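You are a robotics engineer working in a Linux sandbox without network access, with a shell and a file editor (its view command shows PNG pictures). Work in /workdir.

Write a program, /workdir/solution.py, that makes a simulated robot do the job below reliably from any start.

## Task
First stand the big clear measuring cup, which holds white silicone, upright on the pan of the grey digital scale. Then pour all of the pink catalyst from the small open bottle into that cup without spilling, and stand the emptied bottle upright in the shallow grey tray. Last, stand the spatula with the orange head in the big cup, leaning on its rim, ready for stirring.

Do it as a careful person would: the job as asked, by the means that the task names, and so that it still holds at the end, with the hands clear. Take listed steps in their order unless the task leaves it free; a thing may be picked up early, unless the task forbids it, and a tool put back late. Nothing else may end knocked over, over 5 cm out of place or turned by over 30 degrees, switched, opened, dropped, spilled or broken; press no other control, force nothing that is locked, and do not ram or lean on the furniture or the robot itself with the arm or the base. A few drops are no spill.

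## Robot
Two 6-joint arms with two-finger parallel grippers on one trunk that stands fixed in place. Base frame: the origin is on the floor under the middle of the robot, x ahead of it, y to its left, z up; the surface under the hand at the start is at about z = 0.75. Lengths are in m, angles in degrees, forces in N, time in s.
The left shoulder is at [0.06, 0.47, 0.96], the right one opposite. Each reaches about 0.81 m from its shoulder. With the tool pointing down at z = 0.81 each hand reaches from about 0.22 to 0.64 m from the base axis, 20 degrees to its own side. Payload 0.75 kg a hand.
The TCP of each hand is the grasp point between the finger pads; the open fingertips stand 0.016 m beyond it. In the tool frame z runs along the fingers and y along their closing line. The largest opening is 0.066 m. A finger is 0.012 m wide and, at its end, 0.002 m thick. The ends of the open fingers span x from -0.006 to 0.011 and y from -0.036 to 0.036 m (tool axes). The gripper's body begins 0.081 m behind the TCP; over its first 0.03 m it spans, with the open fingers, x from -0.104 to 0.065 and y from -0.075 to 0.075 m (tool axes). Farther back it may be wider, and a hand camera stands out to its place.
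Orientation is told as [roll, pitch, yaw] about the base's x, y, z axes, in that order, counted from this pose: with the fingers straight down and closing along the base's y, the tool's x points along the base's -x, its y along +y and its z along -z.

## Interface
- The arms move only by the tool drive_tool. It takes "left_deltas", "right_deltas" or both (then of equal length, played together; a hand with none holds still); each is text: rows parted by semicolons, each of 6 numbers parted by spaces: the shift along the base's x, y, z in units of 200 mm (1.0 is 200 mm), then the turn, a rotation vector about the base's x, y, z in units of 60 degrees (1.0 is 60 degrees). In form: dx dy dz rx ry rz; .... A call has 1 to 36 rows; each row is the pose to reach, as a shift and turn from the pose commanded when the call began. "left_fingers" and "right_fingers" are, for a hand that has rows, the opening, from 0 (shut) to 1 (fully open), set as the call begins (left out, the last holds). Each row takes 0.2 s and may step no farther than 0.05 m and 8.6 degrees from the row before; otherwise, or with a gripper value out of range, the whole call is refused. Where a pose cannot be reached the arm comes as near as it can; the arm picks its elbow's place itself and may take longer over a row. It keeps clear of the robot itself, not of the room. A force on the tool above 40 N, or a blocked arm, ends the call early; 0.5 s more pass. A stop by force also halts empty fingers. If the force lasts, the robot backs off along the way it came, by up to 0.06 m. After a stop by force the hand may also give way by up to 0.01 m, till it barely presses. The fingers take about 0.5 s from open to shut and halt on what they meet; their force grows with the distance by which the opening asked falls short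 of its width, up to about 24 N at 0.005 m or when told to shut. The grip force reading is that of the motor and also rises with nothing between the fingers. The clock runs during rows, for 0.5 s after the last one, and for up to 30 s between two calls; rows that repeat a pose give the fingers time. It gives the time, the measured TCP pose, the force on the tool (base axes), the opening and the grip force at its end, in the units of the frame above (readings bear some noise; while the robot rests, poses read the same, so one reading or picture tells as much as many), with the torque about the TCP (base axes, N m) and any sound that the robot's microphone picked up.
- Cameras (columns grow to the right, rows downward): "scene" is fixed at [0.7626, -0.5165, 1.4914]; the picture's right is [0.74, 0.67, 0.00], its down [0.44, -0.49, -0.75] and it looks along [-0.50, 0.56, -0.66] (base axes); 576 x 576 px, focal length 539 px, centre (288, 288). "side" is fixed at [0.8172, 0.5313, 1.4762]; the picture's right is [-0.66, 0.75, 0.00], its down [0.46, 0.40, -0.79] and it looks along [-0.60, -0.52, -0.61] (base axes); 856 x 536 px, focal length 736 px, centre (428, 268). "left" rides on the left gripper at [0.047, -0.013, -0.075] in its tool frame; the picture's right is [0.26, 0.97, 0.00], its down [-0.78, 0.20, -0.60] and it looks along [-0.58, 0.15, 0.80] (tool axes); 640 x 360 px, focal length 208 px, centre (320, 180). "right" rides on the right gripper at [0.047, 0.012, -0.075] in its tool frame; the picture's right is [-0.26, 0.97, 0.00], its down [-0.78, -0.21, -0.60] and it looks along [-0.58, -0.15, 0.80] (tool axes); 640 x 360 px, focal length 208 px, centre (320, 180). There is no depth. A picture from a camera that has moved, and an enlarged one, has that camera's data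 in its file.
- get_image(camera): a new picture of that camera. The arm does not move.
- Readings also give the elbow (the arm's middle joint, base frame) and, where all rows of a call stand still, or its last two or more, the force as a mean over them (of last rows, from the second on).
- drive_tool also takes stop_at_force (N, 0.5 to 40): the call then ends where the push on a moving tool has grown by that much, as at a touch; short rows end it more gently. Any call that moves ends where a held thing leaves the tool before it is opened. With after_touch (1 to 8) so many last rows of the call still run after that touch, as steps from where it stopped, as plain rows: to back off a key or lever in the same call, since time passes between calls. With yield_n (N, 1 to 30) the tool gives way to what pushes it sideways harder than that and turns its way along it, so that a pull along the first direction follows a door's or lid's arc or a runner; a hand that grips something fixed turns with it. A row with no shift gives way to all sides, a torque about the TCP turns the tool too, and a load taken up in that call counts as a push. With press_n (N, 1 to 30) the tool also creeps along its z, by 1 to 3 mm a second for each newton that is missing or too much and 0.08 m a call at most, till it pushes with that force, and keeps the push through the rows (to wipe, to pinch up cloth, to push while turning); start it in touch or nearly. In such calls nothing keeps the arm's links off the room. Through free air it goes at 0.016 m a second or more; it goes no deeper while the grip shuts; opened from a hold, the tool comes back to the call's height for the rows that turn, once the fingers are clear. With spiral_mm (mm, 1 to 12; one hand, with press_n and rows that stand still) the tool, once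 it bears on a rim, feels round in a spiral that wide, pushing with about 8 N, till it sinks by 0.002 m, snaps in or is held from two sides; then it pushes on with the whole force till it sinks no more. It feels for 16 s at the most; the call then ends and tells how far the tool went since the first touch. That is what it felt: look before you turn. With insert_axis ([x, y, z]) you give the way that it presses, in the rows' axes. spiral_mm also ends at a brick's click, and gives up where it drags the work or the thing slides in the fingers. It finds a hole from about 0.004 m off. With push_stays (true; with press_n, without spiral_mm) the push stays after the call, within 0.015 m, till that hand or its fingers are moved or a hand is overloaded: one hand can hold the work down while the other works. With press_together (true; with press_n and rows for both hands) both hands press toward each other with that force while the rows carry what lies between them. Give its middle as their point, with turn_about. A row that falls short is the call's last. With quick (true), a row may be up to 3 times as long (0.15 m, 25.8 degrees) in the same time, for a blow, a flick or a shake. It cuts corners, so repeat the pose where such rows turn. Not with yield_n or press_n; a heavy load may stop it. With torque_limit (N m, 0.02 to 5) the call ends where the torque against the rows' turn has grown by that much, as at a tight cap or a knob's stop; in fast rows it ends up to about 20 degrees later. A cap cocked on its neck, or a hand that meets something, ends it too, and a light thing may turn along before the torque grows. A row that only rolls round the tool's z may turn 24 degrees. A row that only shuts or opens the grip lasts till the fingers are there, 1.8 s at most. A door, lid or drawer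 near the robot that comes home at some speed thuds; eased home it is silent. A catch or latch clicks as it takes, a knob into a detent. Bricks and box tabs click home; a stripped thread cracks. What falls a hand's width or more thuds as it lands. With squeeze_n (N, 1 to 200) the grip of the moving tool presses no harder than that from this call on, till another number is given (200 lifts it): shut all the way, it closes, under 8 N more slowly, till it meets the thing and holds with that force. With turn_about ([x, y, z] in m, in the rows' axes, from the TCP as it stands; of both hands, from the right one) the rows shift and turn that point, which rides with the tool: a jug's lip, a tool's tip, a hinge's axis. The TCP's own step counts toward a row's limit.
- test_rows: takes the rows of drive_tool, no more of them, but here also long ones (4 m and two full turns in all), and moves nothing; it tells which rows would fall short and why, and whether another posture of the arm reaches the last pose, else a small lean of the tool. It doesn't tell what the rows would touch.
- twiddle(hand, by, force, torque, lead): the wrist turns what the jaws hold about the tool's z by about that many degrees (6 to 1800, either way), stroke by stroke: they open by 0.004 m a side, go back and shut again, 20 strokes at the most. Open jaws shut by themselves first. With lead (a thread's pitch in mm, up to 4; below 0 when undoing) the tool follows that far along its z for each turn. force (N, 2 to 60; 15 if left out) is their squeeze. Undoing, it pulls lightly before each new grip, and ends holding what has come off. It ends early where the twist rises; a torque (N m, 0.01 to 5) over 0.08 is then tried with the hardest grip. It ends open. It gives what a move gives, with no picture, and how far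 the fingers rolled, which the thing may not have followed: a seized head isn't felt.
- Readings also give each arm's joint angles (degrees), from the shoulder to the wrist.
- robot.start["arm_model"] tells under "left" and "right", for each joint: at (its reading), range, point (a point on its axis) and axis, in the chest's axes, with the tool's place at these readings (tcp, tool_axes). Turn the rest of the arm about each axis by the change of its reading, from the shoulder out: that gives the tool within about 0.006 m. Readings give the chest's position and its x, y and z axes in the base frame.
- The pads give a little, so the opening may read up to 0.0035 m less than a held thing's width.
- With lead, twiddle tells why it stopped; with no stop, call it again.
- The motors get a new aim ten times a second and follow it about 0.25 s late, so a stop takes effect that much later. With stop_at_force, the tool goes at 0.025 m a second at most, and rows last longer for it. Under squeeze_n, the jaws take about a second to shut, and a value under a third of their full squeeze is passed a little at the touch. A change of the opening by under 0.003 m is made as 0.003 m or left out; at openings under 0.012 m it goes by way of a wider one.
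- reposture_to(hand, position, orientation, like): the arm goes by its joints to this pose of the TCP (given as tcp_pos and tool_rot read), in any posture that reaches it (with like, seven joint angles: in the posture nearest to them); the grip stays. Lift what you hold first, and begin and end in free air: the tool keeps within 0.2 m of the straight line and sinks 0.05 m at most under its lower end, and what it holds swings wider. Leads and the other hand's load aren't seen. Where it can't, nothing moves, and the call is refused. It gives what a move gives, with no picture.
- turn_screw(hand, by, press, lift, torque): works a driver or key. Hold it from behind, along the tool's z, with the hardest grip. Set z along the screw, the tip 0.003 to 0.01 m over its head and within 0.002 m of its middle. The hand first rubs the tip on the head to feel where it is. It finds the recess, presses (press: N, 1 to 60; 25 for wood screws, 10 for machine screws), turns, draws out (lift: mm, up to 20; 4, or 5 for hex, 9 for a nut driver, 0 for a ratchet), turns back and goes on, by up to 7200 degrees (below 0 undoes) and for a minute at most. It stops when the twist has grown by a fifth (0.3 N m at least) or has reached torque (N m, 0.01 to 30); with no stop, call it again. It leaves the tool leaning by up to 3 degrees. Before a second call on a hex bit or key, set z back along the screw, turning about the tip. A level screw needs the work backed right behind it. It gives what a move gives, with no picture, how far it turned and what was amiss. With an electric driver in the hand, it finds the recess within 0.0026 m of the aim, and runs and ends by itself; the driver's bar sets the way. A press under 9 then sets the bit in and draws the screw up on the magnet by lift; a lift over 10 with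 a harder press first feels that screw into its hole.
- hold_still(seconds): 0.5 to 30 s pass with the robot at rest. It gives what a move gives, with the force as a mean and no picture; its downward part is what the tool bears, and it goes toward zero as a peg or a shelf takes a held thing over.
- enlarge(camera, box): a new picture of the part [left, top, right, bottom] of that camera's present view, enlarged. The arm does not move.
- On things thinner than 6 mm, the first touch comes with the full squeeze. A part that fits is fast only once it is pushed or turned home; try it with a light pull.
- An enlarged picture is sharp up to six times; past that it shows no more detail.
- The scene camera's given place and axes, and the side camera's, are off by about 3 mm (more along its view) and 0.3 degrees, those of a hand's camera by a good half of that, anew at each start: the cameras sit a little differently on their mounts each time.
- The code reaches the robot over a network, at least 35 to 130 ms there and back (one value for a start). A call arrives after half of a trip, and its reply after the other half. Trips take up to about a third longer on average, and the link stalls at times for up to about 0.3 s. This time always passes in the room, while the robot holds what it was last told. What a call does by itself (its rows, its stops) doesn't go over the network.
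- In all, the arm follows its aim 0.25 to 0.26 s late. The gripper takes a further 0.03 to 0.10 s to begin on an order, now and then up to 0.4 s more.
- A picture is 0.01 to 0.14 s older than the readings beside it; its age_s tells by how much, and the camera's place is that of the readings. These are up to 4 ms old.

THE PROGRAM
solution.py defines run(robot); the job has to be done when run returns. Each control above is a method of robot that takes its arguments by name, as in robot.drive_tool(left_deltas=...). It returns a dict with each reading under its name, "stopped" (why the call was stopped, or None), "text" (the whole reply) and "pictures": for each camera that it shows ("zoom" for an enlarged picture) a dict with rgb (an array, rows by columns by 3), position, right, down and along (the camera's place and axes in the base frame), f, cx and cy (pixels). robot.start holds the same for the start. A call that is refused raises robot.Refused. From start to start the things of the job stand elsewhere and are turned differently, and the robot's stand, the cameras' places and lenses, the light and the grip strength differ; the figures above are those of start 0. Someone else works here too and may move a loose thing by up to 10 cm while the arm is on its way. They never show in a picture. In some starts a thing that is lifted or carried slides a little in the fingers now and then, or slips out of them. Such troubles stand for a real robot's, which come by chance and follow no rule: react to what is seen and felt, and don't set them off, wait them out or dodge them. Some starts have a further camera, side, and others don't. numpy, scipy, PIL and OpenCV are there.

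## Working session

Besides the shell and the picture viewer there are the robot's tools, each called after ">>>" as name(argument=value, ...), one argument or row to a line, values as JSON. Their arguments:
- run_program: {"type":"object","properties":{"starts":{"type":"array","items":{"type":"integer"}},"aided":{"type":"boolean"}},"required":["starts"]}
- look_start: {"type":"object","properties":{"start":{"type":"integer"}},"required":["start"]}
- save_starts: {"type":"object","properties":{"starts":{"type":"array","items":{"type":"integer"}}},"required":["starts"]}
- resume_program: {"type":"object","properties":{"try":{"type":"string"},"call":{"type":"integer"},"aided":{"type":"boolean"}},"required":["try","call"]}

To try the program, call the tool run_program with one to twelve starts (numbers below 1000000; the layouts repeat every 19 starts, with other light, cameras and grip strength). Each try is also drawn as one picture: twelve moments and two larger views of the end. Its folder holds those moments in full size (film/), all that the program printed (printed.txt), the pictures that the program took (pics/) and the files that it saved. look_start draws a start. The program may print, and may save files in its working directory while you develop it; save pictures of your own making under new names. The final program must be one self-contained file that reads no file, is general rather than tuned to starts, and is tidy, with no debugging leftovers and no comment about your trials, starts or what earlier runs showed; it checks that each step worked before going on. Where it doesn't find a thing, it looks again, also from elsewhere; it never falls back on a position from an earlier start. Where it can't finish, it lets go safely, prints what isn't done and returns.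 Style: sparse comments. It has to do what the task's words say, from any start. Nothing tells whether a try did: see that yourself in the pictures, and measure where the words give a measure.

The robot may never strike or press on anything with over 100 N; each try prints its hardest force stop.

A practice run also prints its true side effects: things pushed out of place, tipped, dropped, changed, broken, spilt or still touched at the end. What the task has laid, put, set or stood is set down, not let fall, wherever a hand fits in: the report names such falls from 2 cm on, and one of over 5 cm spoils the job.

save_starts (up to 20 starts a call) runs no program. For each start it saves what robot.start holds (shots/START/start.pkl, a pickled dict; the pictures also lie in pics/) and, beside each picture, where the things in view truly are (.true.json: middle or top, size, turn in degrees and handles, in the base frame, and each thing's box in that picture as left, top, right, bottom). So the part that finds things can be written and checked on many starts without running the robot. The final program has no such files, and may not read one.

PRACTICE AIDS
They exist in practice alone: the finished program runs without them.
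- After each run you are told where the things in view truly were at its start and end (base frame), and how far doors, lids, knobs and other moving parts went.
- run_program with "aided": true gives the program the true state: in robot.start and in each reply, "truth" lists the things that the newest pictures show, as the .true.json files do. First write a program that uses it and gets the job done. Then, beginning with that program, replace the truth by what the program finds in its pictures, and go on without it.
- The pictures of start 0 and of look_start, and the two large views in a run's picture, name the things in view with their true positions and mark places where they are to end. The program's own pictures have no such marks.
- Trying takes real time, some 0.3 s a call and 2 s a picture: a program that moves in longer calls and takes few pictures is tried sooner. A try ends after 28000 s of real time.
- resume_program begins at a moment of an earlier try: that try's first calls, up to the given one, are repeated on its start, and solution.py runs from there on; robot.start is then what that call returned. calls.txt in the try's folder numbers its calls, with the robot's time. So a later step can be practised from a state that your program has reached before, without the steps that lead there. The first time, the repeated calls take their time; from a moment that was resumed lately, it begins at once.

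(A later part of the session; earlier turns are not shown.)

```bash
cd /workdir && wc -l src/*.py && cat src/a_head.py src/b_vision.py
```

```text
   55 src/a_head.py
  350 src/b_vision.py
  253 src/c_arm.py
  366 src/d_job.py
   27 src/e1.py
   27 src/e2.py
   27 src/e3.py
   29 src/e4.py
   16 src/e5.py
   85 src/m0.py
   72 src/z_debug.py
 1307 total
"""Cup onto the scale, catalyst into the cup, bottle into the tray, spatula into the cup."""
from collections import namedtuple
from copy import copy

import cv2
import numpy as np
from scipy import ndimage
from scipy.spatial.transform import Rotation

X, Y, Z = np.eye(3)
FINGERS_DOWN = np.diag([-1.0, 1.0, -1.0])
FINGERTIP, WRIST = 0.016, 0.2
TABLE = 0.75

CUP_HEIGHT, CUP_RIM, CUP_FOOT, SILICONE = 0.122, 0.0475, 0.037, 0.046
BOTTLE_HEIGHT, BOTTLE_RADIUS, MOUTH_RADIUS = 0.108, 0.0225, 0.009
PAN_HEIGHT, PAN_HALF = 0.025, 0.068
TRAY_LENGTH, TRAY_WIDTH, TRAY_HEIGHT, TRAY_FLOOR = 0.18, 0.11, 0.022, 0.003
SPATULA_LENGTH, HEAD_LENGTH = 0.22, 0.08

Pose = namedtuple("Pose", "p R")


class Mishap(Exception):
    """Something went wrong that another attempt may put right."""


def turn(axis, degrees):
    return Rotation.from_rotvec(np.radians(degrees) * np.asarray(axis, float)).as_matrix()


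def unit(v):
    return v / np.linalg.norm(v)


def flat(v):
    return np.array([v[0], v[1], 0.0])


def apart(a, b):
    return np.hypot(a[0] - b[0], a[1] - b[1])


def bearing(v):
    return np.degrees(np.arctan2(v[1], v[0]))


def wrap(degrees):
    return (degrees + 180) % 360 - 180


def angle_between(a, b):
    return np.degrees(np.arccos(np.clip(unit(a) @ unit(b), -1, 1)))


# ---------------------------------------------------------------- shapes

PINK, ORANGE, TEAL, CREAM, SLATE, TINTED, RIDGE, GROOVE, HIDDEN = range(9)


class Sketch:
    """Edges and colour probes of a thing, in its own frame (origin under its middle)."""

    def __init__(self):
        self.edges, self.probes = [], []

    def curve(self, points, weight, one_sided=False):
        """A one-sided curve is seen only from the right of the way it runs."""
        points = np.asarray(points, float)
        steps = np.diff(points, axis=0)
        steps /= np.linalg.norm(steps, axis=1, keepdims=True)
        share = np.full(len(steps), weight / len(steps))
        self.edges.append(np.c_[(points[1:] + points[:-1]) / 2, steps, share, one_sided * np.cross(steps, Z)])

    def line(self, start, end, weight, count=8):
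        self.curve(np.linspace(start, end, count + 1), weight)

    def arc(self, radius, z, weight, half=180, count=48):
        self.curve(ring(radius, z, np.linspace(-half, half, count + 1)), weight)

    def colour(self, layer, points, weight):
        points = np.asarray(points, float)
        self.probes.append(np.c_[points, np.tile([layer, weight / len(points)], (len(points), 1))])

    def done(self):
        self.edges = np.vstack(self.edges).astype(np.float32)
        self.probes = np.vstack(self.probes).astype(np.float32)
        return self


def ring(radius, z, degrees=np.arange(0, 360, 45)):
    a = np.radians(degrees)
    return np.c_[radius * np.cos(a), radius * np.sin(a), np.full(len(a), z)]


def rectangle(length, width, corner, z):
    points = []
    for k, (sx, sy) in enumerate([(1, 1), (-1, 1), (-1, -1), (1, -1)]):
        middle = [sx * (length / 2 - corner), sy * (width / 2 - corner), 0]
        points += list(middle + ring(corner, z, 90 * k + np.array([0, 30, 60, 90])))
    points = np.array(points + points[:1])
    along = np.r_[0, np.cumsum(np.linalg.norm(np.diff(points, axis=0), axis=1))]
    return np.array([np.interp(np.linspace(0, along[-1], 65), along, c) for c in points.T]).T


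def patch(xs, ys, z):
    return [(x, y, z) for x in xs for y in ys]


def cup_radius(z):
    return CUP_FOOT + 0.0085 * z / CUP_HEIGHT


def outline_angle(radius, distance):
    return np.degrees(np.arccos(min(radius / max(distance, 1e-6), 1)))


def cup_sketch(distance, mixed=False):
    """Round things are sketched as seen from their +x side, this far from their axis."""
    s = Sketch()
    s.arc(CUP_RIM, CUP_HEIGHT - 0.0015, 0.6 if mixed else 0.45)
    if distance > 0.15:
        half = outline_angle(CUP_FOOT, distance)
        s.arc(CUP_FOOT, 0, 0.13, half - 10, 14)
        for side in (-half, half):
            s.line(*(ring(cup_radius(z), z, [side])[0] for z in (0.005, 0.1)), 0.06)
    layer, level = (PINK, SILICONE + 0.012) if mixed else (CREAM, SILICONE)
    if not mixed:
        s.arc(cup_radius(level) - 0.0005, level, 0.3, count=36)
    s.colour(layer, np.r_[ring(0.012, level), ring(0.028, level)], 0.3)
    s.colour(layer, ring(0.06, level, [60, 90, 120, -60, -90, -120]), -0.3)
    if mixed:
        s.colour(layer, ring(0.036, level, np.arange(0, 360, 20)), 0.15)
        s.colour(layer, ring(0.046, level, np.arange(80, 281, 20)), -0.15)
    return s.done()


def bottle_sketch(distance, filled=True):
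    s = Sketch()
    half = outline_angle(BOTTLE_RADIUS, distance)
    s.arc(BOTTLE_RADIUS - 0.0005, 0.0005, 0.25, half - 10, 16)
    s.arc(0.0125, 0.092, 0.1, count=20)
    s.colour(GROOVE, ring(0.0113, 0.092, np.arange(0, 360, 15)), 0.4)
    s.colour(GROOVE, np.r_[ring(0.0113, 0.086), ring(0.0113, 0.098)], -0.2)
    for side in (-half, half):
        s.line(*(ring(BOTTLE_RADIUS, z, [side])[0] for z in (0.004, 0.07)), 0.225, 14)
        s.line(*(ring(MOUTH_RADIUS, z, [side])[0] for z in (0.095, 0.107)), 0.05, 4)
    liquid = np.vstack([ring(0.019, z, [-50, 0, 50]) for z in (0.005, 0.02, 0.035)] + [ring(0.012, 0.05)])
    s.colour(PINK, liquid, 0.5 * filled)
    s.colour(PINK, patch([0], [-0.036, 0.036], 0.05) + patch([0], [-0.036, 0.036], 0.02)
             + patch([0.032], [-0.012, 0.012], 0), -0.5 * filled)
    return s.done()


def scale_sketch(_):
    """The origin is under the middle of the pan; the keys lie toward -x."""
    s = Sketch()
    s.curve(rectangle(0.137, 0.14, 0.02, PAN_HEIGHT), 0.6)
    s.curve(rectangle(0.185, 0.145, 0.022, 0.02) - 0.022 * X, 0.3)
    for y in (-0.047, 0.047):
        s.curve(ring(0.008, 0.022, np.linspace(0, 360, 9)) + [-0.091, y, 0], 0.05)
    s.colour(SLATE, patch([-0.055, 0, 0.055], [-0.055, 0, 0.055], PAN_HEIGHT), 0.5)
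    s.colour(SLATE, patch([-0.09, 0.11], [-0.02, 0.02], 0.02) + patch([0], [-0.11, 0.11], 0.02), -0.5)
    return s.done()


def tray_sketch(_):
    s = Sketch()
    rim = rectangle(TRAY_LENGTH - 0.002, TRAY_WIDTH - 0.002, 0.008, TRAY_HEIGHT)
    s.curve(rim, 0.7)
    s.curve(rectangle(TRAY_LENGTH, TRAY_WIDTH, 0.009, 0), 0.5, one_sided=True)
    s.curve(rectangle(TRAY_LENGTH - 0.005, TRAY_WIDTH - 0.005, 0.007, TRAY_FLOOR)[::-1], 0.3, one_sided=True)
    s.colour(RIDGE, rim[1:], 0.5)
    s.colour(TINTED, patch([-0.06, 0, 0.06], [-0.025, 0.025], TRAY_FLOOR), -0.5)
    return s.done()


def spatula_sketch(_):
    """The head lies toward +x."""
    s = Sketch()
    tip, neck, z = SPATULA_LENGTH / 2, SPATULA_LENGTH / 2 - HEAD_LENGTH, 0.005
    for side in (-1, 1):
        s.line([-tip, side * 0.0075, z], [neck, side * 0.0075, z], 0.22, 16)
        s.line([neck, side * 0.007, z], [neck + 0.02, side * 0.017, z], 0.06, 3)
        s.line([neck + 0.02, side * 0.017, z], [tip, side * 0.017, z], 0.12, 8)
    s.line([tip, -0.013, z], [tip, 0.013, z], 0.12, 5)
    s.line([-tip, -0.005, z], [-tip, 0.005, z], 0.04, 2)
    s.line([neck, -0.005, z], [neck, 0.005, z], 0.04, 2)
    s.colour(ORANGE, patch(np.linspace(neck + 0.02, tip - 0.006, 5), [-0.009, 0.009], z), 0.5)
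    s.colour(TEAL, patch(np.linspace(0.006 - tip, neck - 0.006, 10), [0], z), 0.5)
    return s.done()


Thing = namedtuple("Thing", "name sketch turns size height enough")
CUP = Thing("cup", cup_sketch, 0, 0.09, CUP_HEIGHT, 0.42)
MIXTURE = Thing("cup with catalyst", lambda distance: cup_sketch(distance, mixed=True), 0, 0.09, CUP_HEIGHT, 0.42)
BOTTLE = Thing("bottle", bottle_sketch, 0, 0.075, BOTTLE_HEIGHT, 0.6)
BARE_BOTTLE = Thing("empty bottle", lambda distance: bottle_sketch(distance, filled=False), 0, 0.075, BOTTLE_HEIGHT, 0.5)
SCALE = Thing("scale", scale_sketch, 360, 0.15, PAN_HEIGHT, 0.8)
TRAY = Thing("tray", tray_sketch, 180, 0.125, TRAY_HEIGHT, 0.65)
SPATULA = Thing("spatula", spatula_sketch, 360, 0.135, 0.008, 1.2)


# ---------------------------------------------------------------- pictures

def ramp(x, low, high):
    return np.clip((x - low) / (high - low), 0, 1)


class View:
    """A picture turned into maps of edge direction and colour, with its camera."""

    def __init__(self, picture):
        self.eye = np.array(picture["position"], float)
        self.axes = np.array([picture[k] for k in ("right", "down", "along")], float)
        self.f, self.centre = picture["f"], np.array([picture["cx"], picture["cy"]])
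        self.rgb = np.asarray(picture["rgb"])
        self.size = np.array(self.rgb.shape[1::-1])
        lab = cv2.GaussianBlur(self.white_balanced_lab(), (0, 0), 0.7)
        self.colours = self.colour_maps(lab)
        self.edges = self.edge_maps(lab) * (1 - self.colours[..., HIDDEN, None])
        self.blurred = {}

    def white_balanced_lab(self):
        rgb = self.rgb.astype(np.float32) / 255
        top, low = rgb.max(2), rgb.min(2)
        pale = (top - low < 0.2 * top) & (top < 0.99) & (top > 0.35)
        if pale.sum() > 100:
            pale &= top >= np.percentile(top[pale], 40)
            rgb = np.clip(0.8 * rgb / np.median(rgb[pale], axis=0), 0, 1)
        return cv2.cvtColor(rgb.astype(np.float32), cv2.COLOR_RGB2Lab)

    @staticmethod
    def colour_maps(lab):
        light, a, b = np.moveaxis(lab, 2, 0)
        chroma, hue = np.hypot(a, b), np.degrees(np.arctan2(b, a))

        def near(middle, width):
            return ramp(np.abs(wrap(hue - middle)), width + 8, width)

        dark = ((light < 36) & (chroma < 8)).astype(np.uint8)
        dark = cv2.morphologyEx(dark, cv2.MORPH_OPEN, np.ones((7, 7), np.uint8))
        ridge = cv2.morphologyEx(light, cv2.MORPH_TOPHAT, np.ones((7, 7), np.uint8))
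        groove = cv2.morphologyEx(light, cv2.MORPH_BLACKHAT, np.ones((13, 13), np.uint8))
        return np.dstack([
            near(30, 11) * ramp(chroma, 6, 16),
            near(57, 7) * ramp(chroma, 22, 34),
            near(-150, 14) * ramp(chroma, 4, 10),
            near(92, 30) * ramp(b, 1.5, 5) * ramp(chroma, 16, 12) * ramp(light, 55, 65),
            near(-98, 22) * ramp(chroma, 2.5, 5) * ramp(chroma, 16, 12) * ramp(light, 76, 68),
            ramp(chroma, 5, 9),
            ramp(ridge, 1.5, 6),
            ramp(groove, 6, 22) * ramp(chroma, 16, 10),
            cv2.dilate(dark, np.ones((7, 7), np.uint8)),
        ]).astype(np.float32)

    @staticmethod
    def edge_maps(lab):
        """Twice the edge's direction as a vector, whose length saturates above the grain."""
        gx = cv2.Sobel(lab, cv2.CV_32F, 1, 0, scale=0.125)
        gy = cv2.Sobel(lab, cv2.CV_32F, 0, 1, scale=0.125)
        xx, yy, xy = (gx * gx).sum(2), (gy * gy).sum(2), (gx * gy).sum(2)
        grain = max(5 * np.percentile(xx + yy, 35), 0.3)
        return np.dstack([xx - yy, 2 * xy]) / (xx + yy + grain)[..., None]

    def project(self, points):
        q = (points - self.eye) @ self.axes.T
        return self.centre + self.f * q[..., :2] / np.maximum(q[..., 2:], 1e-3)

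    def pixels(self, metres, point):
        return metres * self.f / max((point - self.eye) @ self.axes[2], 0.03)

    def sample(self, blur, points):
        """Edge and colour maps at points given in the camera's axes."""
        blur = round(2 ** (round(2 * np.log2(max(blur, 0.7))) / 2), 1)
        if blur not in self.blurred:
            self.blurred[blur] = cv2.GaussianBlur(np.dstack([self.edges, self.colours]), (0, 0), blur)
        depth = np.maximum(points[..., 2], 1e-3)
        u, v = (np.float32(self.centre[k] - 0.5 + self.f * points[..., k] / depth) for k in (0, 1))
        return cv2.remap(self.blurred[blur], u, v, cv2.INTER_LINEAR)

    def match(self, thing, ps, Rs, blur, sketch):
        """How well the thing fits the picture in each of these poses."""
        if not thing.turns:
            local = np.einsum("kji,kj->ki", Rs, self.eye - ps)
            Rs = Rs @ Rotation.from_euler("z", np.arctan2(local[:, 1:2], local[:, :1])).as_matrix()
        M = np.float32(self.axes @ Rs).transpose(0, 2, 1)
        origin = np.float32((ps - self.eye) @ self.axes.T)[:, None]
        points, along = sketch.edges[:, :3] @ M + origin, sketch.edges[:, 3:6] @ M
        du, dv = (along[..., k] * points[..., 2] - points[..., k] * along[..., 2] for k in (0, 1))
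        maps = self.sample(blur, points)
        fit = (maps[..., 0] * (dv * dv - du * du) - maps[..., 1] * 2 * du * dv) / (du * du + dv * dv + 1e-12)
        if sketch.edges[:, 7:].any():
            fit *= ((sketch.edges[:, 7:] @ M) * points).sum(2) <= 0
        maps = self.sample(blur, sketch.probes[:, :3] @ M + origin)
        colours = maps[:, np.arange(len(sketch.probes)), 2 + sketch.probes[:, 3].astype(int)]
        return fit @ sketch.edges[:, 6] * max(blur / 2, 1) ** 0.5 + colours @ sketch.probes[:, 4]

    def sketch(self, thing, pose):
        return thing.sketch(np.linalg.norm((pose.R.T @ (self.eye - pose.p))[:2]))

    def share_seen(self, thing, pose):
        edges = self.sketch(thing, pose).edges
        uv = self.project(pose.p + edges[:, :3] @ pose.R.T).astype(int)
        inside = np.all((uv >= 0) & (uv < self.size), axis=1)
        clear = 1 - self.colours[uv[inside, 1], uv[inside, 0], HIDDEN]
        return clear @ edges[inside, 6] / edges[:, 6].sum()

    def search(self, thing, floor, keep=3):
        """The likeliest poses of the thing anywhere on the table."""
        step = 0.012 if thing.turns else 0.006
        xs, ys = np.meshgrid(np.arange(0.18, 0.76, step), np.arange(-0.6, 0.6, step))
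        ps = np.c_[xs.ravel(), ys.ravel(), floor(thing, xs.ravel(), ys.ravel())]
        middle = self.eye + self.axes[2] * (TABLE - self.eye[2]) / self.axes[2, 2]
        sketch, blur = thing.sketch(0.5), self.pixels(0.45 * step, middle)
        turns = [turn(Z, yaw) for yaw in np.arange(0, max(thing.turns, 1), 10)]
        scores = np.array([self.match(thing, ps, np.tile(R, (len(ps), 1, 1)), blur, sketch) for R in turns])
        best = scores.max(0).reshape(xs.shape)
        peaks = np.flatnonzero(best == ndimage.maximum_filter(best, int(0.05 / step)))
        peaks = peaks[np.argsort(-best.ravel()[peaks])[:keep]]
        return [Pose(ps[k], turns[scores[:, k].argmax()]) for k in peaks]

    def fit(self, thing, guess, shift, twist, pivot=None, tries=300):
        """The best pose near the guess, and its score.

        shift (m) and twist (degrees) say how far off it may be along and about each base axis.
        """
        rng = np.random.default_rng(0)
        spread = np.r_[np.ones(3) * shift, np.radians(np.ones(3) * twist)]
        pivot = guess.p if pivot is None else pivot
        sketch = self.sketch(thing, guess)
        middle = guess.p + guess.R[:, 2] * thing.height / 2
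        reach = spread[:3].max() + spread[3:].max() * max(np.linalg.norm(middle - pivot), 0.05)
        finest = np.clip(self.pixels(0.0006, middle), 1, 2)

        def poses(samples):
            turns = Rotation.from_rotvec(samples[:, 3:] * spread[3:]).as_matrix()
            return pivot + turns @ (guess.p - pivot) + samples[:, :3] * spread[:3], turns @ guess.R

        def scores(samples, blur):
            return self.match(thing, *poses(samples), blur, sketch) - 0.015 * (samples ** 2).sum(1)

        def narrow_down(coarsest, first):
            mean, root = np.zeros(6), np.eye(6)
            for k, blur in enumerate([*np.geomspace(coarsest, finest, 11), finest, finest, finest]):
                samples = mean + rng.standard_normal((tries if k else first, 6)) @ root.T
                elite = samples[np.argsort(-scores(samples, blur))[:tries // 10]]
                mean = elite.mean(0)
                root = np.linalg.cholesky(1.2 * np.cov(elite.T) + 0.15 * root @ root.T + 1e-7 * np.eye(6))
            return mean

        results = np.array([narrow_down(np.clip(self.pixels(share * reach, middle), 1.5, limit), count * tries)
                            for share, limit, count in ((0.4, 11, 4), (0.2, 6, 8), (0.1, 3, 16))])
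        ps, Rs = poses(results[[scores(results, finest).argmax()]])
        pose = Pose(ps[0], Rs[0])
        return pose, self.match(thing, ps, Rs, finest, sketch)[0] / max(self.share_seen(thing, pose), 0.65)

    def fit_on_table(self, thing, guess):
        return self.fit(thing, guess, [0.014, 0.014, 0], [0, 0, 5 if thing.turns else 0], tries=120)

    def share_of(self, layer, points):
        """The share of each row of points that has this colour."""
        return self.sample(1, (points - self.eye) @ self.axes.T)[..., 2 + layer].mean(1)


def take_view(robot, camera):
    return View(robot.get_image(camera=camera)["pictures"][camera])


class RoomCameras:
    def __init__(self, robot):
        self.robot = robot
        self.views = {name: View(picture) for name, picture in robot.start["pictures"].items()
                      if name in ("scene", "side")}

    def close_up(self, name, middle, size):
        view = self.views[name]
        half = min(view.pixels(size + 0.015, middle), view.size.min() / 2)
        u, v = np.clip(view.project(middle), half, view.size - half)
        box = [int(u - half), int(v - half), int(u + half), int(v + half)]
        return View(self.robot.enlarge(camera=name, box=box)["pictures"]["zoom"])

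    def close_fit(self, name, thing, guess):
        return self.close_up(name, guess.p + Z * thing.height / 2, thing.size).fit_on_table(thing, guess)

    def still_see(self, thing, pose):
        fits = (self.close_fit(name, thing, pose) for name in self.views)
        return any(score > 1.2 * thing.enough and apart(now.p, pose.p) < 0.015 for now, score in fits)

    def find(self, thing, floor):
        """Ranks the likely places in the whole pictures, then checks the best ones enlarged."""
        self.views = {name: take_view(self.robot, name) for name in self.views}
        views, ranked = self.views.values(), []
        for guess in [guess for view in views for guess in view.search(thing, floor)]:
            if all(apart(guess.p, pose.p) > 0.015 for _, pose in ranked):
                fits = sorted((view.fit_on_table(thing, guess) for view in views), key=lambda fit: -fit[1])
                ranked.append((fits[0][1] + 0.5 * sum(score for _, score in fits[1:]), fits[0][0]))
        for _, guess in sorted(ranked, key=lambda entry: -entry[0])[:2]:
            fits = [self.close_fit(name, thing, guess)
                    for name, view in self.views.items() if view.share_seen(thing, guess) > 0.35]
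            poses = [pose for pose, score in sorted(fits, key=lambda fit: -fit[1]) if score > thing.enough]
            if poses:
                return Pose(np.mean([pose.p for pose in poses if apart(pose.p, poses[0].p) < 0.025], 0), poses[0].R)
        return None
```

```bash
cd /workdir && cat src/c_arm.py
```

```text
# ---------------------------------------------------------------- arms

UP = np.array([0, 0, 1.0, 0, 0])
ROLL_LIMIT = 174


def stance(p, pitch, roll):
    """The tool stays in the arm's upright plane: pitch 90 points down, roll turns about the fingers."""
    return np.r_[p, pitch, roll]


def slide(grip, later):
    """How far the part of a thing that was between the pads has moved."""
    return np.linalg.norm(later.p - later.R @ grip.R.T @ grip.p)


class Hand:
    """Where a hand truly is: its readings, corrected by what its camera sees of known things."""

    def __init__(self, robot, side):
        self.robot, self.side = robot, side
        self.shoulder = np.add(robot.start["chest position"], robot.start["arm_model"][side]["point"][1])
        # Errors of the six joints, of the arm's place in the room and of the camera's place on the hand.
        self.errors = np.zeros(12)
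        self.doubt = np.diag(np.r_[np.radians([1, 1, 1, 3, 2.5, 3.5]), [0.003] * 3, [0.002] * 3] ** 2)
        self.read(robot.start)

    def heading(self, p):
        return bearing(p[:3] - self.shoulder)

    def outward(self, p):
        return unit(flat(p[:3] - self.shoulder))

    def leftward(self, p):
        return np.cross(Z, self.outward(p))

    def read(self, reply):
        p = np.array(reply[self.side + "_tcp_pos"], float)
        R = Rotation.from_euler("xyz", reply[self.side + "_tool_rot"], degrees=True).as_matrix() @ FINGERS_DOWN
        self.reading = Pose(p, R)
        self.width = reply[self.side + "_gripper_width"]
        self.joints = [float(q) for q in reply[self.side + "_joint angles"]]
        across, wrist = self.leftward(p), p - WRIST * R[:, 2]
        axes = np.array([Z, across, across, turn(across, -self.joints[5]) @ R[:, 2], across, R[:, 2]])
        pivots = np.array([self.shoulder, self.shoulder, reply[self.side + "_elbow"], wrist, wrist, wrist])
        self.effects = np.block([[np.cross(axes, p - pivots).T, np.eye(3), R], [axes.T, np.zeros((3, 6))]])
        self.reckon()

    def reckon(self):
        error = self.effects[:, :9] @ self.errors[:9]
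        self.p, self.R = self.reading.p + error[:3], Rotation.from_rotvec(error[3:]).as_matrix() @ self.reading.R

    def aim(self, view):
        """The hand camera's view, seen from its corrected place."""
        change, view = self.R @ self.reading.R.T, copy(view)
        view.eye = self.p + change @ (view.eye - self.reading.p) + self.R @ self.errors[9:]
        view.axes = view.axes @ change.T
        return view

    def learn(self, thing, seen, known, trusted):
        """A Kalman step from a thing that stands upright at a known place."""
        middle = seen.p + seen.R[:, 2] * thing.height / 2
        miss = np.r_[known.p + Z * thing.height / 2 - middle, np.cross(seen.R[:, 2], Z)[:2],
                     np.radians(wrap(bearing(known.R[:, 0]) - bearing(seen.R[:, 0])))]
        effects = self.effects + np.r_[np.cross(self.effects[3:].T, middle - self.p).T, np.zeros((3, 12))]
        expected = effects @ self.doubt @ effects.T
        noise = np.r_[0.003, 0.003, 0.003, np.radians([1.5, 1.5, 1.5 if thing.turns else 1e3])] ** 2
        if not trusted or (miss ** 2 / (np.diag(expected) + noise))[[0, 1, 5]].sum() > 12:
            noise[[0, 1, 5]] = 1e3
        gain = self.doubt @ effects.T @ np.linalg.inv(expected + np.diag(noise))
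        self.errors += gain @ miss
        self.doubt -= gain @ effects @ self.doubt
        self.reckon()

    def fit(self, view, thing, guess):
        variance = np.diag(self.effects @ self.doubt @ self.effects.T)
        shift = np.sqrt(variance[:3] + np.array([0.008, 0.008, 0.003]) ** 2)
        pose, score = self.aim(view).fit(thing, guess, shift, np.degrees(np.sqrt(variance[3:])) + 0.5, pivot=self.p)
        return pose if score > thing.enough else None

    def sight(self, thing, guess, learn=False, trusted=True, view=None):
        """The standing thing near the guess, or None."""
        view = view or take_view(self.robot, self.side)
        pose = self.fit(view, thing, guess)
        if pose and learn:
            self.learn(thing, pose, guess, trusted)
            pose = self.fit(view, thing, Pose(flat(pose.p + guess.p) / 2 + guess.p[2] * Z, guess.R))
        if pose is None:
            return None
        return Pose(pose.p + (pose.R[:, 2] - Z) * thing.height * 0.7, turn(Z, bearing(pose.R[:, 0])))

    def own_view(self):
        """The hand camera's view in the tool's axes."""
        view = self.aim(take_view(self.robot, self.side))
        view.eye, view.axes = self.R.T @ (view.eye - self.p), view.axes @ self.R
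        return view

    def held(self, thing, grip):
        """The pose in the tool's axes of a held thing: the same, unless it has plainly slid or turned."""
        pose, score = self.own_view().fit(thing, grip, [0.012, 0.002, 0.01], [2, 7, 2], pivot=np.zeros(3))
        turned = np.degrees(Rotation.from_matrix(pose.R @ grip.R.T).magnitude())
        return pose if score > thing.enough and (slide(grip, pose) > 0.008 or turned > 8) else grip


class Arm(Hand):
    """The joints are soft, so what is commanded is the wanted stance plus an offset that is learnt on the way."""

    def __init__(self, robot, side):
        super().__init__(robot, side)
        self.inward = -np.sign(self.shoulder[1])
        self.lose_track()

    def at(self, radius, heading, z):
        return flat(self.shoulder) + turn(Z, heading) @ X * radius + z * Z

    def frame(self, s):
        return turn(Z, self.heading(s)) @ turn(Y, s[3] - 90) @ FINGERS_DOWN @ turn(Z, s[4])

    def bringing(self, point, place, pitch, roll):
        """The stance that brings a point given in the tool's axes to this place."""
        s = stance(place, pitch, roll)
        for _ in range(6):
            s[:3] = place - self.frame(s) @ point
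        return s

    def lose_track(self):
        """After a stop the commanded pose is known only roughly, until the next swing."""
        p, R = self.reading
        pitch = np.degrees(np.arctan2(-R[2, 2], R[:, 2] @ self.outward(p)))
        rolled = self.frame(stance(p, pitch, 0)).T @ R
        self.command = stance(p, pitch, np.clip(bearing(rolled[:, 0]), -ROLL_LIMIT, ROLL_LIMIT))
        self.wanted = np.r_[self.p, self.command[3:]]
        self.offset = self.command - self.wanted

    def call(self, control, **arguments):
        try:
            reply = control(**arguments)
        except self.robot.Refused as refusal:
            raise Mishap(f"the {self.side} arm refused a move: {refusal}")
        self.read(reply)
        if reply["stopped"] or "out of reach" in reply["text"]:
            self.lose_track()
            raise Mishap(reply["stopped"] or f"the {self.side} hand fell short")

    def send(self, commands, **options):
        for k in range(0, len(commands), 36):
            part, back = commands[k:k + 36], self.frame(self.command).T
            rows = [np.r_[(s[:3] - self.command[:3]) / 0.2,
                          Rotation.from_matrix(self.frame(s) @ back).as_rotvec(degrees=True) / 60] for s in part]
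            text = "; ".join(" ".join(f"{value:.6f}" for value in row) for row in rows)
            self.call(self.robot.drive_tool, **{self.side + "_deltas": text}, **options)
            self.command = part[-1]

    @staticmethod
    def feasible(s):
        """Keeps a command within the wrist's roll and off the robot's own deck."""
        nearest = np.interp(s[2], [0.815, 0.865, 0.9], [0.255 + 0.03 * np.cos(np.radians(s[3])), 0.2, 0])
        return np.r_[max(s[0], nearest), s[1:4], np.clip(s[4], -ROLL_LIMIT, ROLL_LIMIT)]

    def swing(self, s):
        """Goes by the joints, with the forearm unrolled, which a straight wrist does not upset."""
        command = self.feasible(s + self.offset)
        angles = Rotation.from_matrix(self.frame(command) @ FINGERS_DOWN.T).as_euler("xyz", degrees=True)
        self.call(self.robot.reposture_to, hand=self.side, position=command[:3].tolist(), orientation=angles.tolist(),
                  like=[*self.joints[:4], 0.0, 0.0, float(command[4] * self.inward)])
        self.wanted, self.command = s.copy(), command

    def go(self, s, pace=1.0):
        """Moves smoothly, on a path that is straight in radius, heading and height."""
        ends = self.command, self.feasible(s + self.offset)
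        a, b = (np.r_[apart(c, self.shoulder), self.heading(c), c[2:]] for c in ends)
        length = np.linalg.norm([b[0] - a[0], b[2] - a[2], np.radians(b[1] - a[1]) * max(a[0], b[0])])
        turning = abs(b[1] - a[1]) + np.linalg.norm(b[3:] - a[3:])
        shares = np.linspace(0, 1, int(max(length / 0.025, turning / 5) / pace) + 3)[1:]
        path = a + np.outer(shares ** 2 * (3 - 2 * shares), b - a)
        self.wanted = s.copy()
        self.send([self.feasible(stance(self.at(*c[:3]), *c[3:])) for c in path])

    def shortfall(self):
        twist = Rotation.from_matrix(self.frame(self.wanted) @ self.R.T).as_rotvec(degrees=True)
        level = self.R[:, 2] * [1, 1, 0.1]
        return np.r_[self.wanted[:3] - self.p, twist @ self.leftward(self.p), twist @ level / (self.R[:, 2] @ level)]

    def correct(self, gain=1.0):
        limit = np.array([0.04, 0.04, 0.05, 10, 12])
        self.offset = np.clip(self.offset + gain * self.shortfall(), 0.02 * UP - limit, 0.02 * UP + limit)

    def settle(self, s, pace=1.0, within=0.003):
        if not np.allclose(s, self.wanted):
            self.go(s, pace)
        for _ in range(3):
            if np.all(np.abs(self.shortfall()) < within * np.array([1, 1, 1, 600, 600])):
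                return
            self.correct()
            self.go(s, pace)

    def touch_down(self, s, margin=0.018, depth=0.02):
        """Comes down in short steps until the hand is borne, eases off, and tells how far above the stance it is."""
        if self.p[2] > s[2] + margin + 0.012:
            self.go(s + (margin + 0.008) * UP, 0.5)
            self.offset[2] -= max(self.p[2] - self.wanted[2], 0)
        self.go(s + min(margin, self.p[2] - s[2]) * UP, 0.5)
        free_lag = 0.005
        while self.p[2] > s[2] - depth:
            height = self.p[2]
            self.go(self.wanted - 0.003 * UP)
            lag = self.p[2] - self.command[2]
            if height - self.p[2] > 0.0015:
                free_lag = lag
            elif lag > free_lag + 0.003:
                self.go(self.wanted + (lag - free_lag) * UP)
                break
        return self.p[2] - s[2]

    def rise(self, z, pace=1.0):
        if self.wanted[2] < z:
            self.settle(self.wanted + (z - self.wanted[2]) * UP, pace, within=0.015)

    def overhead(self, s):
        radius = np.clip(apart(s, self.shoulder), 0.22, 0.46 + 0.2 * np.cos(np.radians(s[3])))
        return stance(self.at(radius, self.heading(s), max(1.06, s[2])), *s[3:])

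    def withdraw(self):
        self.rise(0.91)
        self.settle(self.overhead(self.wanted), within=0.05)

    def travel(self, s, within=0.008):
        """Goes up, across above all that stands on the table, and down."""
        self.withdraw()
        self.offset = 0.003 * UP
        self.swing(self.overhead(s))
        self.correct()
        self.settle(s, within=within)

    def park(self):
        home = stance(self.at(0.24, 10 * self.inward, 1.08), 90, 0)
        if not np.allclose(home, self.wanted):
            self.travel(home, 0.05)

    def fingers(self, opening):
        self.send([self.command] * 4, **{self.side + "_fingers": opening})

    def look_around(self, thing, floor):
        for radius, heading in ((0.25, 35), (0.25, 0), (0.3, 60), (0.45, 45), (0.45, 10)):
            self.travel(stance(self.at(radius, heading * self.inward, 1.08), 90, 0), 0.05)
            view = take_view(self.robot, self.side)
            for guess in self.aim(view).search(thing, floor):
                pose = self.sight(thing, guess, learn=True, trusted=False, view=view)
                if pose:
                    return Pose(flat(pose.p) + guess.p[2] * Z, pose.R)
        return None
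```

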